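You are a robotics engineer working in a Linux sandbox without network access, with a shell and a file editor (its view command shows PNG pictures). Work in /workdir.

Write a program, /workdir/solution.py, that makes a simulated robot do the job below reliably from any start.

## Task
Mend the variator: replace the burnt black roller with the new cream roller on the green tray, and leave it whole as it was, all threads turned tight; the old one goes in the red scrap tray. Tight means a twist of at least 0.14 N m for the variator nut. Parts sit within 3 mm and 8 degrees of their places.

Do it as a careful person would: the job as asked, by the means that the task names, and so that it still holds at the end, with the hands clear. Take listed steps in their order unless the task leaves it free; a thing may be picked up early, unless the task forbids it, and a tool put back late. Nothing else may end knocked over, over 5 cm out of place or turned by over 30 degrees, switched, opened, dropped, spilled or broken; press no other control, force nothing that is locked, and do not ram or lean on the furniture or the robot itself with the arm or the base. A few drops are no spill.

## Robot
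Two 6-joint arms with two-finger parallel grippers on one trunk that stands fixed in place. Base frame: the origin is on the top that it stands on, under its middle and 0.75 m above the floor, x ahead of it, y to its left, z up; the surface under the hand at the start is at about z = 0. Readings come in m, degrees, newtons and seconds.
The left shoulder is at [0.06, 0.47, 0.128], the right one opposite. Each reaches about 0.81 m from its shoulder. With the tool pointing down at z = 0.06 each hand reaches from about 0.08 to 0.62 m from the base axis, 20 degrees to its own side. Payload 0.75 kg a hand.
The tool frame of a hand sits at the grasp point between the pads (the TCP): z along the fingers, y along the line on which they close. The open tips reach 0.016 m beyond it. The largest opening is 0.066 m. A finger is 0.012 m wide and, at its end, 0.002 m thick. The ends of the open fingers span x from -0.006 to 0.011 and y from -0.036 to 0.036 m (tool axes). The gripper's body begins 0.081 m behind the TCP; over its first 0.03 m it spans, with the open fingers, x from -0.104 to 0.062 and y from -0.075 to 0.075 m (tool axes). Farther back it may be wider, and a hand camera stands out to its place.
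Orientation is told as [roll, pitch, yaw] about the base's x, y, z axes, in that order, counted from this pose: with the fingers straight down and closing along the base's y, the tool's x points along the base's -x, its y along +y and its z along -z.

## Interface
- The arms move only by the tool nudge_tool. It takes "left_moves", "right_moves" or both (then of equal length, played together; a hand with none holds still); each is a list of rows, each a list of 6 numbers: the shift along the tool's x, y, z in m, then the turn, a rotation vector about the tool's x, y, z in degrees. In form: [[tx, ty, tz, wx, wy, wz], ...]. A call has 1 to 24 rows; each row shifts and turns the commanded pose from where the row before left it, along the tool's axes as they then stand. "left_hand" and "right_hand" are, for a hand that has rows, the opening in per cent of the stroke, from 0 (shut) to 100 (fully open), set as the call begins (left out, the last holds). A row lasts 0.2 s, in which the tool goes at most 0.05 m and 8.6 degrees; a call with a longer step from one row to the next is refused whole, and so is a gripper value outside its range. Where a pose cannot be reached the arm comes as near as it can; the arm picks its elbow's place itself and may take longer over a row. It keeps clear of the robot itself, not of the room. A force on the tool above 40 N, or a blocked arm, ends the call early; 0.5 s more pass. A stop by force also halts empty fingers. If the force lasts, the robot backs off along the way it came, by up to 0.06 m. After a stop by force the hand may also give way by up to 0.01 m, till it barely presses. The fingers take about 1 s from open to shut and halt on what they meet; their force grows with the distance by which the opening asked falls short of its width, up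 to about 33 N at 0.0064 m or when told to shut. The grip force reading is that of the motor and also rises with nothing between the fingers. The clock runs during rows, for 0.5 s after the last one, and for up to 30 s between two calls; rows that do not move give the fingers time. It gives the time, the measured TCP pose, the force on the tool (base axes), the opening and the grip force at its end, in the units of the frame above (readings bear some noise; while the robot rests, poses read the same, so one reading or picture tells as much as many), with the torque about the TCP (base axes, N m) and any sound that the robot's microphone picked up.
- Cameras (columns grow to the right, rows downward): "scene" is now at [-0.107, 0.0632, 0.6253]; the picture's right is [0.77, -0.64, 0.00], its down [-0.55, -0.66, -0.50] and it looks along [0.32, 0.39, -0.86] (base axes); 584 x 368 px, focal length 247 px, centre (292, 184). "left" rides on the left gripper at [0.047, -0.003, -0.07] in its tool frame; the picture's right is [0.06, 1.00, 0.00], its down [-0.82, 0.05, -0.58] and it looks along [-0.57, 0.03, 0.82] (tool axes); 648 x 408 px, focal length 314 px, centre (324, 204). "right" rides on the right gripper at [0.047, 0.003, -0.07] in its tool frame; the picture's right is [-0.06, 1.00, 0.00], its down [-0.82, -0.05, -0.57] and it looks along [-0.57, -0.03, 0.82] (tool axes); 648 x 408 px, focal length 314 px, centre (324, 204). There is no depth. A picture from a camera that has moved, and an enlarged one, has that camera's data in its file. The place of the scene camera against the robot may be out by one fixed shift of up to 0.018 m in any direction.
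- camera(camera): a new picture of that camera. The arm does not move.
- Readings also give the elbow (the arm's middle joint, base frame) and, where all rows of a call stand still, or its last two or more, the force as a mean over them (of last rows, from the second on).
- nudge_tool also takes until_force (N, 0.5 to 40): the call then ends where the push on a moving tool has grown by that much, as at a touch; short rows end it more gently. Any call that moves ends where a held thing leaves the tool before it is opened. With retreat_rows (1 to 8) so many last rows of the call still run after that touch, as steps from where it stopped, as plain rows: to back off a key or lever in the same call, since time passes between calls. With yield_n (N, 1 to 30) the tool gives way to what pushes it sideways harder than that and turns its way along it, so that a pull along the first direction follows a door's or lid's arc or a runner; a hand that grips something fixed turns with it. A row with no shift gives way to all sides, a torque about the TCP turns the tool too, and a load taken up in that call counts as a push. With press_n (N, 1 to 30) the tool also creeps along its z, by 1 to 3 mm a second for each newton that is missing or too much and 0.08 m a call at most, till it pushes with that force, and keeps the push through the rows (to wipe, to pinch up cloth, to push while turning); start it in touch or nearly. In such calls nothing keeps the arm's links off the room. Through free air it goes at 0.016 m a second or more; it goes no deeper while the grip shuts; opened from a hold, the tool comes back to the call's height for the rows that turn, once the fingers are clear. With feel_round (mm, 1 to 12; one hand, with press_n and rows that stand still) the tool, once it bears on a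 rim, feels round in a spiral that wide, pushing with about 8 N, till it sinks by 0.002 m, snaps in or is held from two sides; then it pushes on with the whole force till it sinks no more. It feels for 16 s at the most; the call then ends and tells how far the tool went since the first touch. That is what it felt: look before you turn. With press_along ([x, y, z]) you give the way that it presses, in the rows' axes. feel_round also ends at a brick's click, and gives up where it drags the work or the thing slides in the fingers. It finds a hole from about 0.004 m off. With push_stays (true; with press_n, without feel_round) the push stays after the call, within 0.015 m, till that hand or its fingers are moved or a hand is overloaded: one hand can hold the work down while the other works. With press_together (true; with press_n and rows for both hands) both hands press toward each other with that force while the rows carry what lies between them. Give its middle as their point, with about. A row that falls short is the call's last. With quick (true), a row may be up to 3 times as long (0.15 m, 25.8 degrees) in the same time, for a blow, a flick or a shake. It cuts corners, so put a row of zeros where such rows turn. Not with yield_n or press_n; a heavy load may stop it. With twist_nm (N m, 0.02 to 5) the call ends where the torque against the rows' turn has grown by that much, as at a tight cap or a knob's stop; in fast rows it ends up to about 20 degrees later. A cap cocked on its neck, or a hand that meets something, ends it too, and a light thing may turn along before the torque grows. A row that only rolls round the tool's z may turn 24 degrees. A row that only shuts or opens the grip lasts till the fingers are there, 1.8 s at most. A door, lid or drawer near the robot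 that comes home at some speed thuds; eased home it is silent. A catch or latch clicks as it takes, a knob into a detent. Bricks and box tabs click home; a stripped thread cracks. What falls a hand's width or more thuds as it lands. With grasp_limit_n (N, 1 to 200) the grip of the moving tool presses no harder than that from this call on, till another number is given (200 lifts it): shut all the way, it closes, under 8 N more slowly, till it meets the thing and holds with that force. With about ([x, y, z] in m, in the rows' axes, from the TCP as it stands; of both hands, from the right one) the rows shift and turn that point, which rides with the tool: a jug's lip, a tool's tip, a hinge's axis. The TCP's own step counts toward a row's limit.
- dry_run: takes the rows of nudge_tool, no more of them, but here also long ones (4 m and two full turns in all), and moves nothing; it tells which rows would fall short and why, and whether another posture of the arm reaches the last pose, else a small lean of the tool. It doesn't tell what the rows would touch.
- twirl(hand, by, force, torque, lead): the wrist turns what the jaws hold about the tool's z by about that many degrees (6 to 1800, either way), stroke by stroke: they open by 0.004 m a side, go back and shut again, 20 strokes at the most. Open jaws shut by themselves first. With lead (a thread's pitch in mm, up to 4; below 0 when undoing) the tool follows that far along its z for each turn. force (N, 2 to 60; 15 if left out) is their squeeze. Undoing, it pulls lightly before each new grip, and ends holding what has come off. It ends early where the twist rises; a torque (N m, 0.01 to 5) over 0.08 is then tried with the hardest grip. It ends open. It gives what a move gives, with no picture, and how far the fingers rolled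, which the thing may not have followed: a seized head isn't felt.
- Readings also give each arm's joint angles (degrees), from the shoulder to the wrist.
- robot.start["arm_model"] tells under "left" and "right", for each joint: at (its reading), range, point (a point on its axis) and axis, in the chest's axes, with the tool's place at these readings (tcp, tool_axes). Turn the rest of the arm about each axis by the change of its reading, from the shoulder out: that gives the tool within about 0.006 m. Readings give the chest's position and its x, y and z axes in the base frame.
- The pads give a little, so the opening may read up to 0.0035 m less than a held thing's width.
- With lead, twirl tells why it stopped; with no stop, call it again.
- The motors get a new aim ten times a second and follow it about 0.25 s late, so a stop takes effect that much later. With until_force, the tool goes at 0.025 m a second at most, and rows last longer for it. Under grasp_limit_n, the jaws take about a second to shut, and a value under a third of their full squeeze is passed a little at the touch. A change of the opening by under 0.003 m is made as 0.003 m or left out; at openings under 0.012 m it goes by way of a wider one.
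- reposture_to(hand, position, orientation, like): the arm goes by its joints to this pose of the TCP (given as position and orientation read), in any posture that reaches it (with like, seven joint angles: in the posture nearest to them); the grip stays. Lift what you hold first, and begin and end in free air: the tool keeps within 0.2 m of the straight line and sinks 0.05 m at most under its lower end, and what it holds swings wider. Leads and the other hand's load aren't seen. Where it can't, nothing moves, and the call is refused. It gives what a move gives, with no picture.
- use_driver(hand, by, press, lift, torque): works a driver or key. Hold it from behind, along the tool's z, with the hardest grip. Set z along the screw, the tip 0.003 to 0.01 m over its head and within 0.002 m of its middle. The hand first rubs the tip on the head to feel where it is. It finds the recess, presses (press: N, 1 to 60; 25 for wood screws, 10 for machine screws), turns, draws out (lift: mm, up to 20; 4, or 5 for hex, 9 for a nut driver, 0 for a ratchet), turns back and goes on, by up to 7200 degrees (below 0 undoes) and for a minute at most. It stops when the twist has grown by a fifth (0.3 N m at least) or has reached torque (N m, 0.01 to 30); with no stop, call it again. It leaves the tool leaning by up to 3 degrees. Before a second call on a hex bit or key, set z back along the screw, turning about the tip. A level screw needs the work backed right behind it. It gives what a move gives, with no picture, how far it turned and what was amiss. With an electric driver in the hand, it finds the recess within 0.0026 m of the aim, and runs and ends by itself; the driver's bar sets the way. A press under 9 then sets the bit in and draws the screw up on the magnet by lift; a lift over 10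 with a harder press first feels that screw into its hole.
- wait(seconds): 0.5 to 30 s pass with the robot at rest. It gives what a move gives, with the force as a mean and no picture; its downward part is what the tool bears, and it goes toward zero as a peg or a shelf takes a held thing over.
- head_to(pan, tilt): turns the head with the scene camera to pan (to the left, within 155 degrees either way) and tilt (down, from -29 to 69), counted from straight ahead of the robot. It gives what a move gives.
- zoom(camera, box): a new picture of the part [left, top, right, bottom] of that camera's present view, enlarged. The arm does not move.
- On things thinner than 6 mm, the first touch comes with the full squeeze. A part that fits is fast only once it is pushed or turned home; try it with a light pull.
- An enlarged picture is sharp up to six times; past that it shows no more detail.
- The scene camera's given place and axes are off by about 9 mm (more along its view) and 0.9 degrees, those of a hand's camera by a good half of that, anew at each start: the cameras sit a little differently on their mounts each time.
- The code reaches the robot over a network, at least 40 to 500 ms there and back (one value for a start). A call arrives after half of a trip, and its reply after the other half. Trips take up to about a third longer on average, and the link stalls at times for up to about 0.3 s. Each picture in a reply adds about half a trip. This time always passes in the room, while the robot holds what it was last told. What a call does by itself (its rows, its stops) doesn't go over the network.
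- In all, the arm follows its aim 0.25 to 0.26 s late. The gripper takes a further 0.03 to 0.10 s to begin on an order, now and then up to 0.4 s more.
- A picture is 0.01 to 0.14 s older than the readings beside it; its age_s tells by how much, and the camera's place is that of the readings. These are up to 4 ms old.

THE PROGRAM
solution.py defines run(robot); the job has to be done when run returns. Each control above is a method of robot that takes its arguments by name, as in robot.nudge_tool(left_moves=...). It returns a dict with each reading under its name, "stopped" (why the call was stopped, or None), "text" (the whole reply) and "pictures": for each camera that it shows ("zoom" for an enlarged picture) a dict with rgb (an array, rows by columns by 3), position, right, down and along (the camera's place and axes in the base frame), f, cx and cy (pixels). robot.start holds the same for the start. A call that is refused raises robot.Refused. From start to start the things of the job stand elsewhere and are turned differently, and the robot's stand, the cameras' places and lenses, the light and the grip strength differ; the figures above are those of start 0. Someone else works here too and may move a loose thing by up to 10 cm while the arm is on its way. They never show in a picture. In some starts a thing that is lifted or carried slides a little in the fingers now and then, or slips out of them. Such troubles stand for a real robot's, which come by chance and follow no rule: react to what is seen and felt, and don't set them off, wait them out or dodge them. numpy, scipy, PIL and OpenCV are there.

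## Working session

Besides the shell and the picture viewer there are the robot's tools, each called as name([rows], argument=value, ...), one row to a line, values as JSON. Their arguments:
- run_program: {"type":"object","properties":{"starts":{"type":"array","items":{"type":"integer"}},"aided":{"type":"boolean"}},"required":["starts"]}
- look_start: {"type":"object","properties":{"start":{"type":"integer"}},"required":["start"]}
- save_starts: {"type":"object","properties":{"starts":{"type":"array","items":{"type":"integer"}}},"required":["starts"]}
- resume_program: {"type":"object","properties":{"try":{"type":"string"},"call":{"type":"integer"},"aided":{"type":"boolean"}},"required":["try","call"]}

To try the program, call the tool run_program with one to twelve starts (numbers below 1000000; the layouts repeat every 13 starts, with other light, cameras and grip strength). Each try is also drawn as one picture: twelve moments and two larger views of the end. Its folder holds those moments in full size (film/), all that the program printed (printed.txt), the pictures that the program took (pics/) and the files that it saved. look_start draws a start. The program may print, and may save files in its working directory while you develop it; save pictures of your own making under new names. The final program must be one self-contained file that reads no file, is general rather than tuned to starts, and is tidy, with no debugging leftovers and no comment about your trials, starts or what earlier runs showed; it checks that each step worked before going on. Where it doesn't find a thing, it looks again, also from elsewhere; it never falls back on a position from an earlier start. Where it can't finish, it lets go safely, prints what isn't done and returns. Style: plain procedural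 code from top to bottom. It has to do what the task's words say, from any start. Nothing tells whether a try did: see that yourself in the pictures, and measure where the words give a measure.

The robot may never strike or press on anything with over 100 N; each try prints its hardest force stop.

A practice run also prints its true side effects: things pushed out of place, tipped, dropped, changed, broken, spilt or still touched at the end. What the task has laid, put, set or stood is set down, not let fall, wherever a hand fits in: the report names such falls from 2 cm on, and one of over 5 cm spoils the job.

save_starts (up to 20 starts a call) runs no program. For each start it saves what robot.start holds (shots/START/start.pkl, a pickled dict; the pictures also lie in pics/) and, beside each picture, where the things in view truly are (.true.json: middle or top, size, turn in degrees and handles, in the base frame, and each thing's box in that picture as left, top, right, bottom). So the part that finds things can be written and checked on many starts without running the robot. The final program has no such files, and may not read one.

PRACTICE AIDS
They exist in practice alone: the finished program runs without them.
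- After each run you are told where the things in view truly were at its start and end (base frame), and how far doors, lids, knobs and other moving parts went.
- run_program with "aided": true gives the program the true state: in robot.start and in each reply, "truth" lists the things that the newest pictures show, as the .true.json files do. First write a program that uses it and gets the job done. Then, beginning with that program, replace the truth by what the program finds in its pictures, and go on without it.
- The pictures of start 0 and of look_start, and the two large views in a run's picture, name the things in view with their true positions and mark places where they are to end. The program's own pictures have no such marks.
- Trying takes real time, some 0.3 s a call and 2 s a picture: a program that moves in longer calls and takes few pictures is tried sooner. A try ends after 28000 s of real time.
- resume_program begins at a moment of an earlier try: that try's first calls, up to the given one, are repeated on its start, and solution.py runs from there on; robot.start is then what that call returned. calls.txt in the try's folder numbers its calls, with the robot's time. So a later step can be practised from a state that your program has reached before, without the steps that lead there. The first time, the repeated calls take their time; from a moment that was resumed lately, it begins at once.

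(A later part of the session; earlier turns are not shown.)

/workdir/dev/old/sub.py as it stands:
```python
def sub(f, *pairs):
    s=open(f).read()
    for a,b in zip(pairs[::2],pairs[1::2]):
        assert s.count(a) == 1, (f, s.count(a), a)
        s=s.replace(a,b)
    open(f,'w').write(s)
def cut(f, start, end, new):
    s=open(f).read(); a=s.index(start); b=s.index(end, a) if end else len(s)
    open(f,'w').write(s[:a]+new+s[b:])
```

```bash
cd /workdir; cat dev/f_job.py
```

```text
# ---------------------------------------------------------------- looking

def on_axis(z):
    return apply(S['variator'], z * UP)


def on_variator(p, margin=0.0):
    return np.linalg.norm(p[:2] - on_axis(0)[:2]) < 0.06 + margin


def skin_colours(pic, M, shape):
    return sample(pic['rgb'], pixels(pic, apply(inverse(camera_of(pic)) @ M, shape['skin']))).astype(float)


def shade(pic, M, shape=SHAPES['roller']):
    return np.median(skin_colours(pic, M, shape).sum(1))


def has_colour(name, pic, M):
    """Tells the brass collar from other rings, and the two rollers from each other."""
    if name == 'collar':
        red, green, blue = skin_colours(pic, M, shape_of(name)).T
        return np.median((green - blue) / (red + 20)) > 0.2
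    return kind(name) != 'roller' or (shade(pic, M, shape_of(name)) > S['half shade']) == (name == 'new roller')


def sight(name, guess, reach, **spread):
    """A part's pose in the base frame from a new picture, and how well it matches (0 to 1)."""
    pic = picture_of(name, guess, reach)
    M, quality = fit(pic, name, guess, reach, **spread)
    M = camera_of(pic) @ M
    return upright(name, M), (quality - 0.04 * max(lean_of(M) - 3, 0)) * has_colour(name, pic, M)


def see(name, guess, reach, **spread):
    M, quality = sight(name, guess, reach, **spread)
    if quality < (0.4 if 'tilt' in shape_of(name) else 0.5):
        lose(name, guess)
        raise Trouble(f'the {name} is not where it was')
    return M


def see_variator(reach=0.004, rise=0.002, lean=1.0, swing=6, least=0.55):
    """Measures anew where the variator stands and how the hand leans; returns the picture."""
    name = 'open' if 'plate' in S['off'] else 'closed'
    for spread in ((reach, rise, swing, lean), (max(reach, 0.015), max(rise, 0.004), 30, max(lean, 2.0))):
        pic = picture_of(name, S['variator'], spread[0])
        M, quality = fit(pic, name, S['variator'], *spread)
        if quality > least:
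            level_by(pic, M)
            seen = camera_of(pic) @ M
            S['variator'] = standing(*apply(seen, 0.06 * UP)[:2], 0, yaw_of(seen))
            return pic
    raise Trouble('the variator is not where it was')


def over_variator(yaw, opening, height=0.125):
    travel(on_axis(CLEAR), yaw, opening)
    move(on_axis(height))
    return see_variator(0.008)


def scene_picture():
    pic = dict(S['robot'].camera(camera='scene')['pictures']['scene'])
    keep(pic)  #D
    return pic


def survey():
    """Finds the variator and the trays roughly with the scene camera, turning the head if need be."""
    pan, tilt = S['head']
    for turn_head in (None, (pan - 15, tilt), (pan + 15, tilt - 8), (pan, tilt)):
        if turn_head:
            note(S['robot'].head_to(pan=turn_head[0], tilt=turn_head[1]))
        pic = scene_picture()
        camera = given_camera(pic)
        found = {colour: find_tray(pic, camera, colour, BENCH_MIDDLE, BENCH_REACH) for colour in ('green', 'red')}
        found['variator'] = find_stand(pic, camera, yaw_of(S['variator']))
        if all(M is not None for M in found.values()):
            S.update({name: pose(t=S['scene offset']) @ M for name, M in found.items()})
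            return
    raise Trouble('the variator or a tray is not in sight')


def calibrate():
    """Measures the hand camera's place on the gripper, with the fingers at two openings."""
    for _ in range(3):
        pics = [photo()]
        move(yaw=S['yaw'] + 24, opening=0.04, rest=2)
        pics.append(photo())
        mount, quality = fit_mount(pics)
        move(opening=STROKE, rest=3)
        say('MOUNT', mm(mount[:3, 3] - NOMINAL_MOUNT[:3, 3]), quality)  #D
        if quality > 0.6:
            S['mount'], S['calibrated'] = mount, True
            return
    raise Trouble('the fingers are not made out in the picture')


def get_bearings():
    """Finds the variator with both cameras, and the trays. A held part is put down on the way."""
    travel(*S['home'])
    survey()
    if S['held']:
        park()
    rough = on_axis(0)
    yaw = bearing(rough) - 90
    travel(rough - 0.056 * turn_z(yaw)[:, 0] + 0.19 * UP, yaw, STROKE)
    if not S['calibrated']:
        calibrate()
    see_variator(0.05, 0.008, 3.0, 30, 0.4)
    travel(on_axis(CLEAR))
    see_variator(0.012, 0.004, 2.0, 10)
    S['scene offset'] = S['scene offset'] + on_axis(0) - rough
    for colour in ('green', 'red'):
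        S[colour] = pose(t=on_axis(0) - rough) @ S[colour]


def see_tray(colour):
    """Measures where a tray is, from right above it."""
    for _ in range(3):
        p = S[colour][:3, 3]
        if S['held']:
            carry(p, roomy_yaw(p))
        else:
            travel(p + CLEAR * UP, roomy_yaw(p), 0.045)
        pic = photo()
        tray = find_tray(pic, camera_of(pic), colour, p, 0.04)
        if tray is None:
            break
        S[colour] = tray
        if np.linalg.norm(tray[:3, 3] - p) < 0.025:
            return tray
    raise Trouble(f'the {colour} tray is not where it was')


def resting_places(name, centre):
    """Rows of x, y, z and yaw at which a part may lie near a place: on the bench, the variator or round its shaft."""
    shape, axis = shape_of(name), on_axis(0)[:2]
    count = np.clip(round(math.radians(shape['period']) * shape['radius'] / 0.003), 1, 30)
    yaws = np.arange(count) * shape['period'] / count
    spots = grid(centre[0] + span(0.13, 0.002), centre[1] + span(0.13, 0.002), [0])
    spots[np.linalg.norm(spots[:, :2] - axis, axis=1) < 0.058, 2] = 0.033 if 'plate' in S['off'] else 0.052
    others = [M[:2, 3] for other, M in S['loose'].items() if other != 'plate']
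    if kind(name) == 'roller':
        others += [pocket(k)[:2, 3] for k in range(6) if k != S['pocket']]
    for other in others:
        spots = spots[np.linalg.norm(spots[:, :2] - other, axis=1) > 0.012]
    spots = spots[np.linalg.norm(spots[:, :2] - axis, axis=1) > 0.009 + shape['radius']]
    if name in SEAT and 'tilt' not in shape:
        spots = np.r_[spots, grid(*axis[:, None] + span(0.002, 0.001), np.arange(SEAT[name], SHAFT_TOP, 0.002))]
    return np.c_[np.repeat(spots, count, 0), np.tile(yaws, len(spots))]


def likeliest_places(name, pic):
    """The few poses at which a part's outline best matches a picture."""
    shape, view, rows = shape_of(name), inverse(camera_of(pic)), resting_places(name, here())
    rows = rows[in_view(pic, pixels(pic, apply(view, rows[:, :3] + shape['middle'] * UP)))]
    outline = shape['outline'](np.array([0.0, 0.001, 0.2]))
    score = support(pic, view @ changes(rows), outline[::len(outline) // 50], 1.0, 0.6)
    for _ in range(3):
        best = rows[score.argmax()]
        say('  CANDIDATE', S['lies'][name], mm(best[:3]), '%.0f' % best[3], '%.2f' % score.max())  #D
        yield standing(*best)
        score[np.linalg.norm(rows[:, :2] - best[:2], axis=1) < 0.012] = 0


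def search_below(name):
    """Looks under and around the hand for a part, whichever way it lies; its pose or None."""
    pic, found = photo(), []
    for way in SHAPES:
        if way.startswith(kind(name)):
            S['lies'][name] = way
            for guess in likeliest_places(name, pic):
                found.append((*sight(name, guess, 0.005, rise=0.008, lean=3.0, swing=15), way))
    M, quality, S['lies'][name] = max(found, key=lambda match: match[1])
    say('FOUND', name, S['lies'][name], mm(M[:3, 3]), 'yaw %.0f q %.2f' % (yaw_of(M), quality)); parts()  #D
    return M if quality > 0.55 else None


def search(name):
    """Finds a lost part: from above the place where it was last known, then from all over the bench."""
    last = S['lost'][name][:2, 3]
    places = grid([0.05, 0.15, 0.25, 0.35], [0.13, 0.25, 0.37, 0.49])
    places = places[np.linalg.norm(places - SHOULDER, axis=1) > 0.17]
    places = [last, last, *places[np.argsort(np.linalg.norm(places - last, axis=1))]]
    for k, place in enumerate(places):
        travel((*place, 0.18), bearing(place) + (-90, 90)[k % 2], STROKE)
        M = search_below(name)
        if M is not None:
            S['turned'][name] = S['turned'].get(name, 0) + yaw_of(M) - yaw_of(S['lost'].pop(name))
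            S['loose'][name] = M
            return
    raise Trouble(f'the {name} is nowhere to be seen')


# ---------------------------------------------------------------- handling parts

def grip_place(name, foot, yaw, pitch=0):
    """Where the TCP has to be to grip a part."""
    tips = foot + shape_of(name)['tips'] * UP
    if on_variator(foot):
        tips[2] = max(tips[2], WALL_TOP + 0.0025)
    return tips - attitude(yaw, pitch) @ (shape_of(name)['ahead'], 0, TIP)


def grip(name, p):
    """Comes down to p and shuts the fingers on a part."""
    if not descend(p) and here()[2] > p[2] + 0.0025:
        raise Trouble(f'the fingers met something above the {name}')
    if abs(shut() - shape_of(name)['width']) > 0.003:
        raise Trouble(f'the fingers did not close on the {name}')


def hold(name, M):
    S['held'], S['in hand'] = name, inverse(pose(attitude(hand_yaw(), S['pitch']), here())) @ M
    S['off'].add(name)
    S['loose'].pop(name, None)


def take(name, M, yaw, look_again, pitch=0, spare=0.012):
    """Goes to a part at M, measures it once more from close by, and grips it."""
    above = grip_place(name, M[:3, 3], yaw, pitch) + 0.018 * UP
    move(above, yaw, pitch, step=0.015, opening=shape_of(name)['width'] + spare)
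    M = look_again(M)
    grip(name, grip_place(name, M[:3, 3], yaw, pitch))
    hold(name, M)
    parts()  #D


def held_pose():
    return hand() @ S['in hand']


def look_in_hand():
    """Measures how the held part sits between the fingers."""
    name = S['held']
    for reach, swing, lean in ((0.003, 4.5, 3.0), (0.008, 12, 8.0)):
        pic = picture_of(name, held_pose(), reach + 0.002)
        M, quality = fit(pic, name, upright(name, held_pose()), reach, reach + 0.001, swing, lean)
        say('IN HAND', name, mm(S['in hand'][:3, 3]), '->', mm((S['mount'] @ M)[:3, 3]), 'lean %.1f' % lean_of(S['mount'] @ M))  #D
        parts()  #D
        if quality > 0.5:
            S['in hand'] = S['mount'] @ M
            return
    raise Trouble(f'the {name} is not made out between the fingers')


def holding_at(foot):
    """Where the TCP has to be for the held part's foot to be at a place."""
    return foot - attitude(S['yaw'], S['pitch']) @ S['in hand'][:3, 3]


def lift(height):
    """Draws the held part straight up until its foot is at that height."""
    if not go_up(height - held_pose()[2, 3]):
        raise Trouble(f"the {S['held']} is stuck")
    if S['pitch']:
        move(pitch=0)
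    else:
        look_in_hand()


def insert(aim, height, mouth, seat, yaw):
    """Fits the held part into a place until its foot is down at the seat's height.

    It is measured with its foot at height; aim() then gives the place, which it first meets at the mouth's height."""
    name, place = S['held'], aim(False)
    for _ in range(4):
        move(holding_at(place + height * UP), yaw, step=0.01)
        look_in_hand()
        if lean_of(S['in hand']) > 5:
            raise Trouble(f'the {name} is tilted in the fingers')
        place = aim(True)
        if descend(holding_at(place + (mouth + 0.002) * UP)) and not touch_down(0.006, 0.001):
            if descend(here() - (held_pose()[2, 3] - seat - 0.002) * UP, steer=False):
                touch_down(0.008)
        say('FOOT', name, mm(held_pose()[:3, 3] - place - seat * UP)); parts()  #D
        for _ in range(2):
            if seat + 0.002 < held_pose()[2, 3] < mouth + 0.004:
                feel_in()
                say('FELT', mm(held_pose()[:3, 3] - place - seat * UP)); parts()  #D
        if abs(held_pose()[2, 3] - seat) < 0.0025:
            return
        if not go_up(height + 0.008 - held_pose()[2, 3]):
            break
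    raise Trouble(f'the {name} does not go down to its seat')


def set_down(spot):
    """Stands the held part on a level place and backs off."""
    name = S['held']
    carry(spot, roomy_yaw(spot))
    move(holding_at(spot + 0.025 * UP))
    if descend(holding_at(spot + 0.003 * UP)) and not touch_down(0.02):
        raise Trouble(f'nothing was felt under the {name}')
    if held_pose()[2, 3] > spot[2] + 0.012:
        S['taken'].append(spot[:2])
        raise Trouble(f'something is in the way of the {name}')
    M = S['loose'][name] = standing(*held_pose()[:2, 3], spot[2], yaw_of(held_pose()))
    release()
    move(S['goal'] + 0.04 * UP, step=0.015)
    S['loose'][name] = see(name, M, 0.01, rise=0.004)
    parts()  #D


def free_spot(name, near):
    """A bare place on the bench."""
    size = 0.056 if name == 'plate' else 0.02
    spots = grid(np.arange(0.02 + size, BACK - 0.11, 0.01), np.arange(0.12 + size, 0.53 - size, 0.01))
    things = [(SHOULDER, 0.195 - size), (S['variator'][:2, 3], 0.08 if name == 'plate' else 0.105)]
    things += [(S[tray][:2, 3], 0.075) for tray in ('green', 'red')] + [(p, 0.06) for p in S['taken']]
    things += [(M[:2, 3], 0.08 if other == 'plate' else 0.045) for other, M in S['loose'].items()]
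    room = np.min([np.linalg.norm(spots - centre, axis=1) - radius - size for centre, radius in things], 0)
    cost = np.linalg.norm(spots - near, axis=1) + 20 * np.maximum(-room, 0)
    return np.array([*spots[cost.argmin()], 0.0])


def park():
    """Puts the held part down beside the variator."""
    if 'tilt' in shape_of(S['held']):
        tip_over()
    else:
        set_down(free_spot(S['held'], on_axis(0)[:2]))


def roomiest_yaw(p):
    """The yaw at p that turns the gripper's bulky side away from all tall things."""
    yaws = bearing(p) + np.array([-135, -90, -45, 0, 45, 90, 135])
    corners = np.array([p + grid([0.06, 0.14], [-0.075, 0.075], [0]) @ turn_z(yaw).T for yaw in yaws])[..., :2]
    things = [(SHOULDER, 0.08), (on_axis(0)[:2], 0.06), (np.zeros(2), 0.03)]
    room = [np.linalg.norm(corners - centre, axis=2) - radius for centre, radius in things] + [BACK - corners[..., 0]]
    return yaws[np.min(room, (0, 2)).argmax()]


def yaw_between_rollers(p):
    """The yaw at which the fingers keep farthest from the rollers in the pockets and from the boss."""
    yaws = bearing(p) + span(90, 10)
    fingers = np.array([p + grid([-0.004, 0.004], [-0.016, 0.016], [0]) @ turn_z(yaw).T for yaw in yaws])[..., :2]
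    things = [(pocket(k)[:2, 3], 0.01) for k in range(6) if k != S['pocket']] + [(on_axis(0)[:2], 0.022)]
    room = [np.linalg.norm(fingers - centre, axis=2) - radius for centre, radius in things]
    return yaws[np.min(room, (0, 2)).argmax()]


def grip_yaw(name, M):
    """The hand's yaw for gripping a loose part; beside the variator, the camera is on the outer side."""
    shape, p, inward = shape_of(name), M[:3, 3], on_axis(0)[:2] - M[:2, 3]
    yaw = roomy_yaw(p)
    if 0.015 < np.linalg.norm(inward) < 0.1:
        yaw = wrist_yaw(p, math.degrees(math.atan2(inward[1], inward[0])), 180, yaw)
    if shape['period'] > 60:
        return np.clip(wrist_yaw(p, yaw_of(M), shape['period'], yaw), bearing(p) - 165, bearing(p) + 165)
    if 'tilt' in shape:
        return yaw_between_rollers(p) if kind(name) == 'roller' and on_variator(p) else roomiest_yaw(p)
    return wrist_yaw(p, yaw_of(M) + 90, 60, yaw) if name == 'nut' else yaw


def pick_up(name, pitch=0):
    M, shape = S['loose'][name], shape_of(name)
    over = on_variator(M[:3, 3])
    height = 0.125 if over else 0.075 + max(shape['tips'] - 0.0125, 0)
    travel((*M[:2, 3], height), grip_yaw(name, M), shape['width'] + 0.012)
    M = see(name, M, 0.01, rise=0.006)
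    pitch, spare = (0, 0.006) if over else (pitch, 0.012)
    reach = 0.003 + pitch / 6000
    take(name, M, grip_yaw(name, M), lambda M: see(name, M, reach, rise=0.003, swing=5), pitch, spare)
    lift(SHAFT_TOP + 0.008 if on_variator(M[:3, 3], -0.04) else M[2, 3] + 0.025)


def tip_over():
    """Puts a part that had fallen over down with the hand leaning, so that it comes to lie another way."""
    name, shape = S['held'], shape_of(S['held'])
    spot = free_spot(name, FRONT)
    carry(spot, 0)
    move(pitch=max(-shape['tilt'], TIPPING))
    if descend(spot + 0.04 * UP) and not touch_down(0.035):
        raise Trouble(f'nothing was felt under the {name}')
    parts()  #D
    lose(name, held_pose())
    release()
    go_up(0.04)
    move(pitch=0)
    search(name)


def fetch(name):
    """Picks up a loose part. One that has fallen over is set right first."""
    for _ in range(4):
        if 'tilt' not in shape_of(name):
            return pick_up(name)
        pick_up(name, max(shape_of(name)['tilt'] + TIPPING, 0))
        tip_over()
    raise Trouble(f'the {name} does not stay the right way up')


# ---------------------------------------------------------------- the nut

def see_nut(pic, foot, spread):
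    """The height and yaw of the nut on the shaft; its foot is within spread of a height."""
    V, outline = inverse(camera_of(pic)) @ S['variator'], nut_top()
    rows = grid(span(0.0008, 0.0004), span(0.0008, 0.0004), foot + span(spread, 0.0005), span(30, 3))
    M, quality = refine([(pic, outline)], best_pose(pic, V, outline[::2], rows, 2.0),
                        [0.002, 0.002, 0.003, 0.1, 0.1, 3], (4, 3, 2, 2), 0.013 * UP)
    # The line of sight to the nut's top meets the shaft's axis at the true height.
    (farther, top), aside = np.linalg.lstsq(np.c_[apply(M, 0.013 * UP), -V[:3, 2]], V[:3, 3], rcond=None)[:2]
    say('NUT', mm((inverse(V) @ M)[:3, 3]), mm(top - 0.013), 'size %.3f' % (farther * np.median(S['nut sizes'])), 'aside', mm(aside ** 0.5), 'yaw %.1f' % yaw_of(camera_of(pic) @ M), 'q %.2f' % quality); parts('nut', 'pulley')  #D
    if quality < 0.5 or aside > 0.0015 ** 2 or abs(farther - 1) > 0.04:
        raise Trouble('the nut is not seen on the shaft')
    S['nut sizes'].append(farther * np.median(S['nut sizes']))
    return top - 0.013, yaw_of(camera_of(pic) @ M)


def grip_nut(foot, end, spread):
    """Grips the nut on the shaft with the wrist near one end of its travel; returns the nut's height."""
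    start = bearing(on_axis(0)) + end
    if abs(S['yaw'] - start) > 35:
        roll(S['yaw'] + 60 * round((start - S['yaw']) / 60))
    foot, yaw = see_nut(see_variator(), foot, spread)
    yaw = wrist_yaw(on_axis(0), yaw + 90, 60, start)
    p = grip_place('nut', on_axis(foot), yaw)
    move((*S['goal'][:2], min(S['goal'][2], p[2] + 0.01)), yaw)
    grip('nut', p)
    return foot


def turn_nut(by, spin=22.0, **options):
    """Turns the gripped nut, counterclockwise if positive, and follows it down; returns how far it went."""
    yaw, lower = S['yaw'], S['goal'] + PITCH * min(by, 0) / 360 * UP
    if spin > 8:
        if by < 0:
            move(lower)
        roll(yaw + by, spin, **options)
    else:
        move(lower, yaw + by, spin=spin, **options)
    return S['yaw'] - yaw


def stroke_room(sign):
    return sign * 168 - (S['yaw'] - bearing(here()))


def let_go_of_nut():
    S['held'] = None
    move(opening=0.036, rest=2)
    move(S['goal'] + 0.022 * UP)


def unscrew_nut():
    """Ends with the nut in the hand, above the shaft."""
    over_variator(bearing(on_axis(0)) - 135, 0.036)
    foot, spread = 0.079, 0.008
    for stroke in range(16):
        foot, spread = grip_nut(foot, -135, spread), 0.002
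        turned = turn_nut(48, 4.0) if foot < SEAT['nut'] + 0.001 else 0
        turned += turn_nut(stroke_room(1))
        foot = min(foot + PITCH * turned / 360, NUT_FREE + 0.0012)
        say('TURNED', turned, mm(foot))  #D
        if foot > NUT_FREE or stroke > 8:
            start = here()[2]
            hold('nut', standing(*on_axis(foot), S['yaw'] + 90))
            if go_up(0.012, 10) and here()[2] > start + 0.006:
                lift(SHAFT_TOP + 0.012)
                return
            S['off'].remove('nut')
        let_go_of_nut()
    raise Trouble('the nut does not come off')


def shaft(measure):
    if measure:
        see_variator()
    return on_axis(0)


def start_nut():
    """Sets the held nut on the shaft and gives it the first turn."""
    carry(on_axis(0), bearing(on_axis(0)) + 160)
    insert(shaft, SHAFT_TOP + 0.014, SHAFT_TOP, NUT_FREE, S['yaw'])
    S['held'] = None
    S['off'].remove('nut')
    turn_nut(stroke_room(-1), 8.0, twist_nm=0.15)
    let_go_of_nut()


def twist():
    return S['reply']['left_wrist_torque'][2]


def tighten_nut():
    foot, spread = 0.079, 0.008
    for _ in range(16):
        foot, spread = grip_nut(foot, 135, spread), 0.002
        if foot > SEAT['nut'] + 0.002:
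            foot += PITCH / 360 * turn_nut(stroke_room(-1), twist_nm=0.12)
        else:
            turn_nut(stroke_room(-1), 6.0, twist_nm=0.08)
            while stroke_room(-1) < -6 and twist() < TIGHT:
                turn_nut(-6, 3.0)
        tight = twist() >= TIGHT
        let_go_of_nut()
        if tight:
            if abs(see_nut(see_variator(), foot, 0.003)[0] - SEAT['nut']) > 0.002:
                raise Trouble('the nut binds before it is down')
            return
    raise Trouble('the nut does not get tight')


def put_on_nut():
    if 'nut' in S['off']:
        fetch('nut')
        start_nut()
    else:
        over_variator(bearing(on_axis(0)) + 135, 0.036)
    tighten_nut()


# ---------------------------------------------------------------- collar and plate

def seat_of(name):
    return S['variator'] @ pose(t=SEAT[name] * UP)


def see_seat(name):
    see_variator()
    return seat_of(name)


def take_off(name):
    if name in S['off']:
        return
    if name == 'nut':
        unscrew_nut()
    else:
        over_variator(bearing(on_axis(0)), SHAPES[name]['width'] + 0.012)
        take(name, seat_of(name), S['yaw'], lambda _: see_seat(name))
        lift(SHAFT_TOP + 0.008)
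    park()


def put_on(name):
    """The plate hides the variator while it is carried, so that is measured before."""
    if name not in S['off']:
        return
    if name == 'plate':
        over_variator(bearing(on_axis(0)), 0.04)
    fetch(name)
    yaw = bearing(on_axis(0))
    if name == 'plate':
        former = yaw_of(S['variator']) + 60 * round(S['turned'].get(name, 0) / 60)
        yaw = wrist_yaw(on_axis(0), former - yaw_of(pose(POINT_DOWN) @ S['in hand']))
    carry(on_axis(0), yaw)
    insert(lambda measure: shaft(measure and name == 'collar'), SHAFT_TOP + 0.012, SHOULDER_TOP, SEAT[name], yaw)
    release()
    S['loose'][name] = standing(*on_axis(SEAT[name]), yaw_of(held_pose()))
    go_up(0.125 - here()[2])
    S['loose'][name] = see(name, S['loose'][name], 0.004, rise=0.004, swing=15)
    miss = inverse(seat_of(name)) @ S['loose'][name]
    say('SEATED', name, mm(miss[:3, 3]), yaw_of(miss))  #D
    if np.linalg.norm(miss[:3, 3]) > 0.004 or name == 'plate' and abs(wrap(yaw_of(miss), 60)) > 5:
        fetch(name)
        raise Trouble(f'the {name} did not sit right')
    S['off'].remove(name)
    del S['loose'][name]
    parts()  #D


# ---------------------------------------------------------------- the rollers

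def pocket(k):
    return S['variator'] @ pose(turn_z(60 * k)) @ pose(t=(POCKET_RING, 0, POCKET_FLOOR))


def pocket_yaw():
    """The hand's yaw at the pocket: the camera on the outer side, unless the wrist cannot turn so far."""
    M = pocket(S['pocket'])
    yaw = wrist_yaw(M[:3, 3], yaw_of(M) + 180)
    return yaw if abs(yaw - bearing(M[:3, 3])) < 168 else wrist_yaw(M[:3, 3], yaw_of(M))


def see_pocket(measure=True):
    if measure:
        see_variator()
    return pocket(S['pocket'])


def roller_shades():
    over_variator(bearing(on_axis(0)), STROKE, CLEAR)
    pic = photo()
    say('SHADES', [int(shade(pic, pocket(k))) for k in range(6)])  #D
    return np.array([shade(pic, pocket(k)) for k in range(6)])


def take_old_roller():
    shades = roller_shades()
    if shades.min() > 0.7 * np.sort(shades)[1]:
        raise Trouble('no roller looks burnt')
    S['pocket'], S['half shade'] = int(shades.argmin()), 0.41 * np.median(shades)
    travel((*pocket(S['pocket'])[:2, 3], CLEAR), pocket_yaw(), 0.027)
    take('old roller', see_pocket(), pocket_yaw(), lambda _: see_pocket())
    lift(0.06)


def in_red_tray(M, margin=0.0):
    return np.abs(apply(inverse(S['red']), M[:3, 3])[:2]).max() < 0.034 + margin


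def scrap_old_roller():
    """Also serves as the check that the roller lies in the tray."""
    see_tray('red')
    if 'old roller' not in S['off']:
        take_old_roller()
    else:
        if in_red_tray(S['loose']['old roller'], 0.01):
            S['loose']['old roller'] = see('old roller', S['loose']['old roller'], 0.012, rise=0.004)
            if in_red_tray(S['loose']['old roller']):
                return
        pick_up('old roller')
    set_down(see_tray('red')[:3, 3] - (0.004, 0, 0))


def fit_new_roller():
    if 'new roller' not in S['loose']:
        tray = see_tray('green')
        S['loose']['new roller'] = see('new roller', tray, 0.02, rise=0.004, swing=90)
    fetch('new roller')
    carry(pocket(S['pocket'])[:3, 3], pocket_yaw())
    see_variator(0.008)
    insert(lambda measure: see_pocket(measure)[:3, 3] * (1, 1, 0), 0.056, WALL_TOP, POCKET_FLOOR, pocket_yaw())
    release(0.008)
    S['loose']['new roller'] = pocket(S['pocket'])
    go_up(0.03)
    M = S['loose']['new roller'] = see('new roller', see_pocket(), 0.004, rise=0.004, swing=6)
    say('SEATED roller', mm(M[:3, 3] - pocket(S['pocket'])[:3, 3]))  #D
    if np.linalg.norm(M[:3, 3] - pocket(S['pocket'])[:3, 3]) > 0.006:
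        raise Trouble('the new roller does not lie in its pocket')
    del S['loose']['new roller']
    parts()  #D
```

```bash
cd /workdir; cat dev/h_run.py dev/i_final.py dev/x10.py dev/t17.py dev/mk.sh dev/final.sh
```

```text
# ---------------------------------------------------------------- the job

def begin(robot):
    S.clear()
    S.update(robot=robot, error=np.eye(3), rise=0.0, mount=NOMINAL_MOUNT, calibrated=False, variator=pose(),
             sinking=False, held=None, off=set(), loose={}, lost={}, lies={}, turned={}, taken=[])
    S['nut sizes'], S['scene offset'], S['head'] = [0.987], np.zeros(3), robot.start['head pan, tilt']
    pic = note(robot.start)['pictures']['left']
    S['lens'] = dict(f=pic['f'], cx=pic['cx'], cy=pic['cy'], size=pic['rgb'].shape[1::-1])
    S.update(aim=S['read'], goal=here(), yaw=hand_yaw(), pitch=0.0, home=(here(), hand_yaw()))


def back_off():
    travel(*S['home'])


def draw_back():
    if not S['held'] and S['width'] < 0.05:
        release(0.008)
    if here()[2] < CLEAR:
        go_up(CLEAR - here()[2])
    if S['pitch']:
        move(pitch=0)


def recover():
    """After a trouble: empties the hand, finds what is lost or has moved, and clears strays off the variator."""
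    draw_back()
    if not S['lost']:
        get_bearings()
    for name in list(S['lost']):
        search(name)
    for name, M in list(S['loose'].items()):
        if name in SEAT and (on_variator(M[:3, 3], shape_of(name)['radius']) or 'tilt' in shape_of(name)):
            fetch(name)
            park()


def attempt(what, step):
    for tried in range(5):
        try:
            if tried:
                recover()
            command_afresh()
            step()
            return True
        except (Trouble, S['robot'].Refused) as trouble:
            print(f'Could not {what} yet: {trouble}')
            say('TROUBLE', what, trouble); parts(); scene_picture(); photo(); mark(f'{what}!{tried}')  #D
    return False


def give_up():
    """Leaves nothing in the hand, and the hand clear."""
    for step in (draw_back, lambda: S['held'] and park(), draw_back, back_off):
        try:
            step()
        except (Trouble, S['robot'].Refused) as trouble:
            print(f'While stopping: {trouble}')


STEPS = [
    ('find the variator', get_bearings),
    ('take off the nut', lambda: take_off('nut')),
    ('take off the collar', lambda: take_off('collar')),
    ('take off the ramp plate', lambda: take_off('plate')),
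    ('put the burnt roller in the scrap tray', scrap_old_roller),
    ('fit the new roller', fit_new_roller),
    ('put on the ramp plate', lambda: put_on('plate')),
    ('put on the collar', lambda: put_on('collar')),
    ('screw on the nut', put_on_nut),
    ('check the scrap tray', scrap_old_roller),
    ('back off', back_off),
]

def run(robot):
    begin(robot)
    for k, (what, step) in enumerate(STEPS):
        if not attempt(what, step):
            give_up()
            print('Not done: ' + '; '.join(what for what, _ in STEPS[k:]))
            return
    print('The variator is mended and the burnt roller lies in the scrap tray.')
# drops held parts on purpose (development only)
import random, hashlib
DROP = dict(rng=None, since=None, done=set(), at=None)
CHANCE = dict({'nut': 0.3, 'collar': 0.4, 'plate': 0.3, 'old roller': 0.6, 'new roller': 0.6})
_play = play
def play(poses, **options):
    if not S['held']:
        return _play(poses, **options)
    if DROP['rng'] is None:
        DROP['rng'] = random.Random(int(S['variator'][0, 3] * 1e9) + SALT)
    rng, name = DROP['rng'], S['held']
    key = (name, list(MARKS)[-1])
    if name and key not in DROP['done'] and 'left_hand' not in options:
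        if DROP['since'] != key:
            DROP['since'] = key
            DROP['at'] = S['reply']['clock'] + (rng.uniform(1.0, 11) if rng.random() < CHANCE[name] else 1e9)
        rows = (DROP['at'] - S['reply']['clock']) / 0.2
        if rows < len(poses) + 3:
            DROP['done'].add(key)
            k = int(np.clip(rows - 2, 0, len(poses) - 1))
            if k and not _play(poses[:k], **options):
                return False
            say('DROP', name, mm(held_pose()[:3, 3]), 'axis', mm(on_axis(0)))
            ok = _play(poses[k:], left_hand=100 * (S['width'] + 0.006) / STROKE, **options)
            _play([S['aim']] * 4, left_hand=0)
            parts()
            return ok
    return _play(poses, **options)
SALT = 0
exec(open('/workdir/dev/ld.py').read())
exec(open('/workdir/dev/f_job.py').read())
def parts(*a): pass
import glob
ims=[]
for d in sorted(glob.glob('/workdir/runs/035*')):
    run=d.split('/')[-1]; L=open(d+'/log.txt').read().split('\n'); K=kept(run); marks=pickle.load(open(d+'/marks.pkl','rb'))
    i=[k for k,l in enumerate(L) if 'TROUBLE fit the new roller the new roller slipped' in l][0]
    S.update(marks[L[[k for k in range(i,len(L)) if L[k].startswith('MARK')][0]][5:].rsplit(' ',1)[0]][1])
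    j=[k for k in range(i,len(L)) if 'CANDIDATE' in L[k]][0]; n=int(L[j-1].split()[1])
    p=use(K[n]); S['read']=p['read']; res=[]
    for way in SHAPES:
        if way.startswith('roller'):
            S['lies']['new roller']=way; best=(0,)
            for r,g in enumerate(likeliest_places('new roller',p)):
                for z in K[n+1:n+7]:
                    use(z); uv=pixels(z,apply(inverse(camera_of(z)),g[:3,3]+0.01*UP))
                    if np.abs(uv-(324,204)).max()<90:
                        M,q=fit(z,'new roller',g,0.005,rise=0.008,lean=3.0,swing=15); W=camera_of(z)@M
                        best=max(best,(round(q,2),way,r,round(lean_of(W)),mm(W[:3,3]),bool(has_colour('new roller',z,W)),overlay(z,[(M,shape_of('new roller')['outline'](inverse(M)[:3,3]))],1,way)[50:350,170:480]),key=lambda b:b[0]); break
            res.append(best)
    print(run,*[b[:6] for b in res],sep='\n   '); b=max(res,key=lambda b:b[0])
    if len(b)>1: ims.append(b[6])
sheet(ims,4,'/tmp/s.png')
#!/bin/bash
cd /workdir; python dev/mk.py a_head b_geom c_arm d_shapes e_find f_job h_run dbg z_dev "$@" && python -c "import ast;ast.parse(open('solution.py').read())"
#!/bin/bash
# builds the clean program
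cd /workdir/dev; cat a_head.py b_geom.py c_arm.py d_shapes.py e_find.py f_job.py h_run.py i_final.py | grep -v '#D$' > /tmp/clean.py
python - <<'PY'
import re, ast
s=open('/tmp/clean.py').read()
s=re.sub(r'\n*\n(# -{20,}[^\n]*\n)', r'\n\n\n\1', s)
s=re.sub(r'\n+\n(def run)', r'\n\n\n\1', s)
s=re.sub(r'\n{4,}', '\n\n\n', s).replace('Rotation\n\n\n# ---','Rotation\n\n# ---').rstrip('\n')+'\n'
ast.parse(s); open('/workdir/solution.py','w').write(s)
print(s.count('\n'),'lines; longest',max(map(len,s.split('\n'))))
PY
```

```bash
cd /workdir; cat dev/sub.py; cat dev/dbg.py dev/z_dev.py; python dev/t17.py
```

```text
import os
def _p(f): return f if os.path.exists(f) else f'/workdir/dev/{f}.py'
def sub(f, *pairs):
    f=_p(f); s=open(f).read()
    for a,b in zip(pairs[::2],pairs[1::2]):
        assert s.count(a) == 1, (f, s.count(a), a)
        s=s.replace(a,b)
    open(f,'w').write(s)
def cut(f, start, end, new):
    f=_p(f); s=open(f).read(); a=s.index(start); b=s.index(end, a) if end else len(s)
    open(f,'w').write(s[:a]+new+s[b:])

# ---- development helpers
import pickle, time, base64, zlib, copy, traceback
LOGF = open('log.txt', 'w')
KEPT = []
MARKS = {}
CALLS = [0]
class Counted:
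    def __init__(self, robot):
        self._r = robot
        self.start, self.Refused = robot.start, robot.Refused
    def __getattr__(self, name):
        f = getattr(self._r, name)
        def g(*a, **k):
            CALLS[0] += 1
            r = f(*a, **k)
            if 'truth' in r: TRUTH[:] = r['truth']
            return r
        return g
TRUTH = []
def say(*a):
    print(*a, file=LOGF, flush=True)
def mm(v):
    return np.round(np.asarray(v) * 1000, 1).tolist()
def extra(r):
    return [l[:400] for l in r['text'].split('\n') if not l.startswith(('left_', 'right_', 'chest', 'head', 'clock', 'left joints'))]
MOVES = []
def log(r):
    MOVES.append(dict(clock=r['clock'], aim=S['aim'], read=S['read'], q=r['left_joint angles'], F=r['left_wrist_force'], T=r['left_wrist_torque'], stopped=r['stopped']))
    say('  #%d t=%.1f' % (CALLS[0], r['clock']), 'at', mm(here()), 'slack', mm(S['goal'] - here()), 'yaw %.1f/%.1f' % (S['yaw'], wrap(yaw_of(hand() @ pose(POINT_DOWN)) - S['yaw'])), 'lean %.1f' % lean_of(hand()), 'F', r['left_wrist_force'], 'Tz', r['left_wrist_torque'][2], 'w', r['left_gripper_width'], r['left_grip_force'], *extra(r))
def keep(pic):
    pic['index'] = len(KEPT)
    KEPT.append(dict({k: v for k, v in pic.items() if k != 'covered'}, state={k: S[k] for k in ('error', 'rise', 'mount')}, clock=S['reply']['clock'], truth=list(TRUTH), call=CALLS[0]))
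    say('  PIC', pic['index'], '#%d' % CALLS[0])
def plain(v):
        return {k: plain(x) for k, x in v.items() if not isinstance(k, tuple) and k not in ('robot', 'pictures', 'truth')}
    return v
def mark(name):
    MARKS[name] = (CALLS[0], copy.deepcopy(plain(S)))
    say('MARK', name, CALLS[0])
def dump():
    pickle.dump(MOVES, open('moves.pkl', 'wb'))
    pickle.dump(KEPT, open('kept.pkl', 'wb'))
    pickle.dump(MARKS, open('marks.pkl', 'wb'))
def restore(robot):
    if not RESUME:
        return None
    name, CALLS[0], state = pickle.loads(zlib.decompress(base64.b64decode(RESUME)))
    S.clear(); S.update(dict(lies={}, turned={}, pitch=0.0), **state, robot=robot)
    TRUTH[:] = robot.start.get('truth', [])
    if 'left_position' in robot.start:
        note(robot.start)
    return name
def truth(name):
    for t in TRUTH:
        if t['name'] == name:
            return t
def parts(*keys):
    keys = keys or ('variator', 'roller', 'ramp', 'collar')
    say('   TRUTH', *['%s %s %s %s;' % (t['name'].replace('variator ', '').split(' on ')[0], mm(t['centre']), t['yaw'], t['tilt']) for t in TRUTH if any(k in t['name'] for k in keys)])
FITS = []
def fitted(pic, name, M, q, guess):
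    W = camera_of(pic) @ M
    FITS.append(dict(pic=pic['index'], name=name, M=M, q=q, guess=guess))
    say('  FIT', name, mm(W[:3, 3]), 'off', mm(W[:3, 3] - guess[:3, 3]), 'yaw %.1f lean %.1f q %.2f' % (yaw_of(W), lean_of(W), q))
def run(robot):
    robot = Counted(robot)
    try:
        name = restore(robot)
        if not name:
            begin(robot)
        else:
            command_afresh()
            if '!' in name:
                name = name.split('!')[0]
                S['first'] = True
        names = [n for n, _ in STEPS]
        for what, step in STEPS[names.index(name) if name else 0:]:
            mark(what)
            if not attempt(what, lambda: (S.pop('first', 0) and (recover(), command_afresh()), step())):
                print('GAVE UP'); say('GAVE UP'); give_up(); break
        else:
            print('DONE')
    except Exception:
        say(traceback.format_exc()); print('FAILED', traceback.format_exc()[-300:])
    finally:
        dump(); pickle.dump(FITS, open('fits.pkl', 'wb'))
035_start45
   (0.59, 'roller', 0, 0, [238.5, 268.6, 44.7], True)
   (0.28, 'roller on end', 0, 4, [244.7, 244.4, 28.9], True)
   (0.63, 'roller aslant', 0, 11, [252.7, 246.1, 34.1], True)
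035_start46
   (0.61, 'roller', 1, 5, [274.0, 324.9, 26.5], True)
   (0.63, 'roller on end', 0, 2, [285.1, 306.1, 31.7], True)
   (0.4, 'roller aslant', 0, 7, [284.7, 302.6, 31.8], True)
035_start47
   (0.76, 'roller', 0, 3, [136.3, 268.2, 30.5], True)
   (0.37, 'roller on end', 0, 0, [92.1, 184.8, 10.0], False)
   (0.3, 'roller aslant', 1, 1, [115.5, 276.8, 38.7], True)
035_start48
   (0.52, 'roller', 2, 1, [274.0, 291.9, 43.5], True)
   (0.3, 'roller on end', 0, 2, [301.6, 284.1, 41.9], True)
   (0.63, 'roller aslant', 0, 1, [293.4, 287.4, 30.7], True)
035_start49
   (0.73, 'roller', 0, 0, [155.0, 290.6, 30.8], True)
   (0.26, 'roller on end', 0, 3, [152.5, 291.4, 27.0], True)
   (0.31, 'roller aslant', 1, 2, [191.4, 271.7, 40.4], True)
035_start50
   (0.42, 'roller', 0, 2, [191.9, 247.9, 10.4], True)
   (0.36, 'roller on end', 0, 2, [89.2, 265.6, 4.8], False)
   (0.59, 'roller aslant', 0, 2, [168.0, 292.4, 32.2], True)
035_start51
   (0.41, 'roller', 0, 1, [197.7, 277.9, 44.2], True)
   (0.59, 'roller on end', 0, 1, [211.2, 230.7, 0.3], True)
   (0.58, 'roller aslant', 0, 10, [211.7, 227.6, -4.5], True)
035_start52
   (0.53, 'roller', 2, 1, [285.7, 249.2, 23.3], True)
   (0.29, 'roller on end', 0, 3, [315.2, 239.5, 39.1], True)
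   (0.55, 'roller aslant', 0, 7, [310.3, 244.5, 30.0], True)
```

View /tmp/s.png

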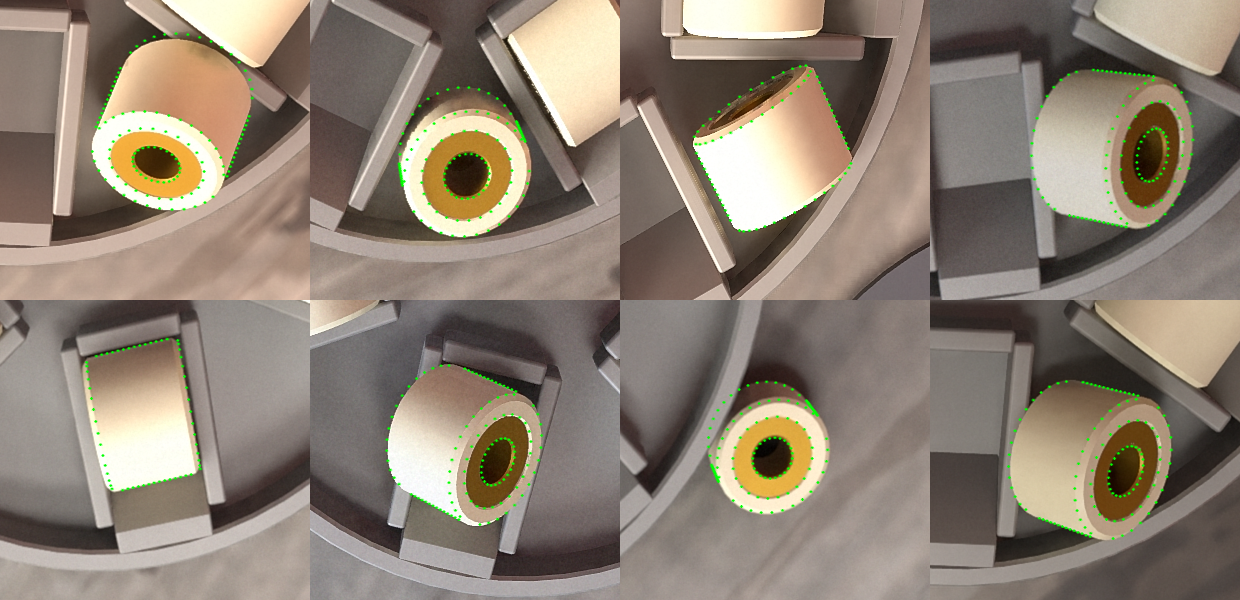

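```bash
cd /workdir; cat dev/ld.py; for s in 45 46 47 48 49 50 51 52; do echo == $s; grep -A1 -h "DROP new" runs/035_start$s/log.txt | head -1; grep -h -A1 "TROUBLE fit the new roller the new roller slipped" runs/035_start$s/log.txt | tail -1 | tr ';' '\n' | grep -i cream; done
```

```text
"""loads the final-program parts into this namespace for offline use"""
import pickle, json, sys, time
for _f in ('a_head', 'b_geom', 'c_arm', 'd_shapes', 'e_find'):
    try: exec(open(f'/workdir/dev/{_f}.py').read())
    except FileNotFoundError: pass
from PIL import Image
def log(r): pass
def say(*a): pass
def keep(p): pass
def fitted(*a): pass
def mm(v): return np.round(np.asarray(v) * 1000, 1).tolist()
def start(n): return pickle.load(open(f'/workdir/shots/{n}/start.pkl', 'rb'))
def true(n, cam='scene'): return {t['name']: t for t in json.load(open(f'/workdir/shots/{n}/pics/000_{cam}.true.json'))['things']}
def kept(run): return pickle.load(open(f'/workdir/runs/{run}/kept.pkl', 'rb'))
def use(pic):
    S.update(pic['state'])
    if 'read' in pic: cover_fingers(pic)
    return pic
def tr(pic, name): return [t for t in pic['truth'] if t['name'] == name]
def sheet(ims, cols, out):
    w = max(i.shape[1] for i in ims); h = max(i.shape[0] for i in ims)
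    M = np.zeros(((len(ims) + cols - 1) // cols * h, cols * w, 3), np.uint8)
    for k, i in enumerate(ims):
        if i.ndim == 2: i = np.dstack([i] * 3)
        M[k // cols * h:k // cols * h + i.shape[0], k % cols * w:k % cols * w + i.shape[1]] = i
    Image.fromarray(M).save(out)
def draw(pic, uvs, scale=1, text=None):
    im = cv2.resize(np.ascontiguousarray(pic['rgb']), None, fx=scale, fy=scale, interpolation=cv2.INTER_AREA if scale < 1 else cv2.INTER_CUBIC)
    for uv, col in zip(uvs, [(0, 255, 0), (255, 255, 0), (255, 0, 255), (0, 255, 255)] * 9):
        for u, v in uv:
            if abs(u) < 5000 and abs(v) < 5000: cv2.circle(im, (int(round(u * scale * 16 - 8)), int(round(v * scale * 16 - 8))), 12, col, -1, cv2.LINE_AA, 4)
    if text: cv2.putText(im, text, (2, 12), 0, 0.45, (255, 255, 0), 1, cv2.LINE_AA)
    return im
def overlay(pic, items, scale=1, text=None): return draw(pic, [trace(pic, M, o)[0] for M, o in items], scale, text)
== 45
DROP new roller [232.6, 264.7, 61.3] axis [261.8, 289.7, 0.0]
 cream roller [270.0, 259.0, 40.0] -81.0 90
 cream roller [298.0, 282.0, 40.0] -21.0 89
 cream roller [292.0, 317.0, 40.0] 39.0 90
 cream roller [259.0, 329.0, 40.0] 99.0 89
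 cream roller [231.0, 307.0, 40.0] 159.0 90
 cream roller [251.0, 252.0, 42.0] 48.0 41
== 46
DROP new roller [266.5, 320.7, 73.0] axis [301.8, 344.0, 0.0]
 cream roller [303.0, 311.0, 40.0] -86.0 89
 cream roller [332.0, 331.0, 40.0] -26.0 90
 cream roller [329.0, 366.0, 40.0] 34.0 89
 cream roller [297.0, 381.0, 40.0] 94.0 89
 cream roller [268.0, 361.0, 40.0] 154.0 89
 cream roller [281.0, 306.0, 38.0] 70.0 180
== 47
DROP new roller [115.4, 282.0, 72.4] axis [141.4, 312.1, 0.0]
 cream roller [150.0, 275.0, 40.0] -72.0 90
 cream roller [173.0, 303.0, 40.0] -12.0 89
 cream roller [162.0, 336.0, 40.0] 48.0 90
 cream roller [127.0, 344.0, 40.0] 108.0 89
 cream roller [103.0, 317.0, 40.0] 168.0 89
 cream roller [128.0, 267.0, 40.0] -148.0 90
== 48
DROP new roller [271.5, 295.5, 62.5] axis [291.8, 327.5, 0.0]
 cream roller [304.0, 293.0, 40.0] -55.0 90
 cream roller [319.0, 326.0, 40.0] 5.0 89
 cream roller [298.0, 355.0, 40.0] 65.0 89
 cream roller [263.0, 351.0, 40.0] 125.0 89
 cream roller [248.0, 319.0, 40.0] -175.0 89
 cream roller [286.0, 280.0, 42.0] 95.0 135
== 49
DROP new roller [150.8, 288.6, 74.0] axis [179.9, 316.9, 0.0]
 cream roller [189.0, 283.0, 40.0] -77.0 90
 cream roller [172.0, 352.0, 40.0] 103.0 89
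 cream roller [146.0, 327.0, 40.0] 163.0 89
 cream roller [351.0, 125.0, 14.0] 23.0 90
== 50
DROP new roller [164.0, 287.4, 77.1] axis [200.1, 304.9, 0.0]
 cream roller [195.0, 269.0, 40.0] -103.0 89
 cream roller [229.0, 279.0, 40.0] -43.0 90
 cream roller [164.0, 299.0, 65.0] 25.0 65
 cream roller [210.0, 338.0, 40.0] 77.0 89
 cream roller [176.0, 327.0, 40.0] 137.0 89
 cream roller [168.0, 294.0, 44.0] -91.0 33
== 51
DROP new roller [195.0, 203.0, 41.9] axis [198.6, 306.7, 0.0]
 cream roller [235.0, 291.0, 40.0] -40.0 89
 cream roller [241.0, 326.0, 40.0] 20.0 90
 cream roller [214.0, 349.0, 40.0] 80.0 90
 cream roller [180.0, 337.0, 40.0] 140.0 90
 cream roller [174.0, 302.0, 40.0] -160.0 89
 cream roller [219.0, 238.0, 8.0] -105.0 180
== 52
DROP new roller [290.8, 258.8, 66.8] axis [317.5, 288.3, 0.0]
 cream roller [327.0, 254.0, 40.0] -69.0 90
 cream roller [350.0, 281.0, 40.0] -9.0 89
 cream roller [337.0, 315.0, 40.0] 51.0 89
 cream roller [302.0, 320.0, 40.0] 111.0 89
 cream roller [280.0, 293.0, 40.0] 171.0 89
 cream roller [306.0, 243.0, 42.0] 157.0 140
```

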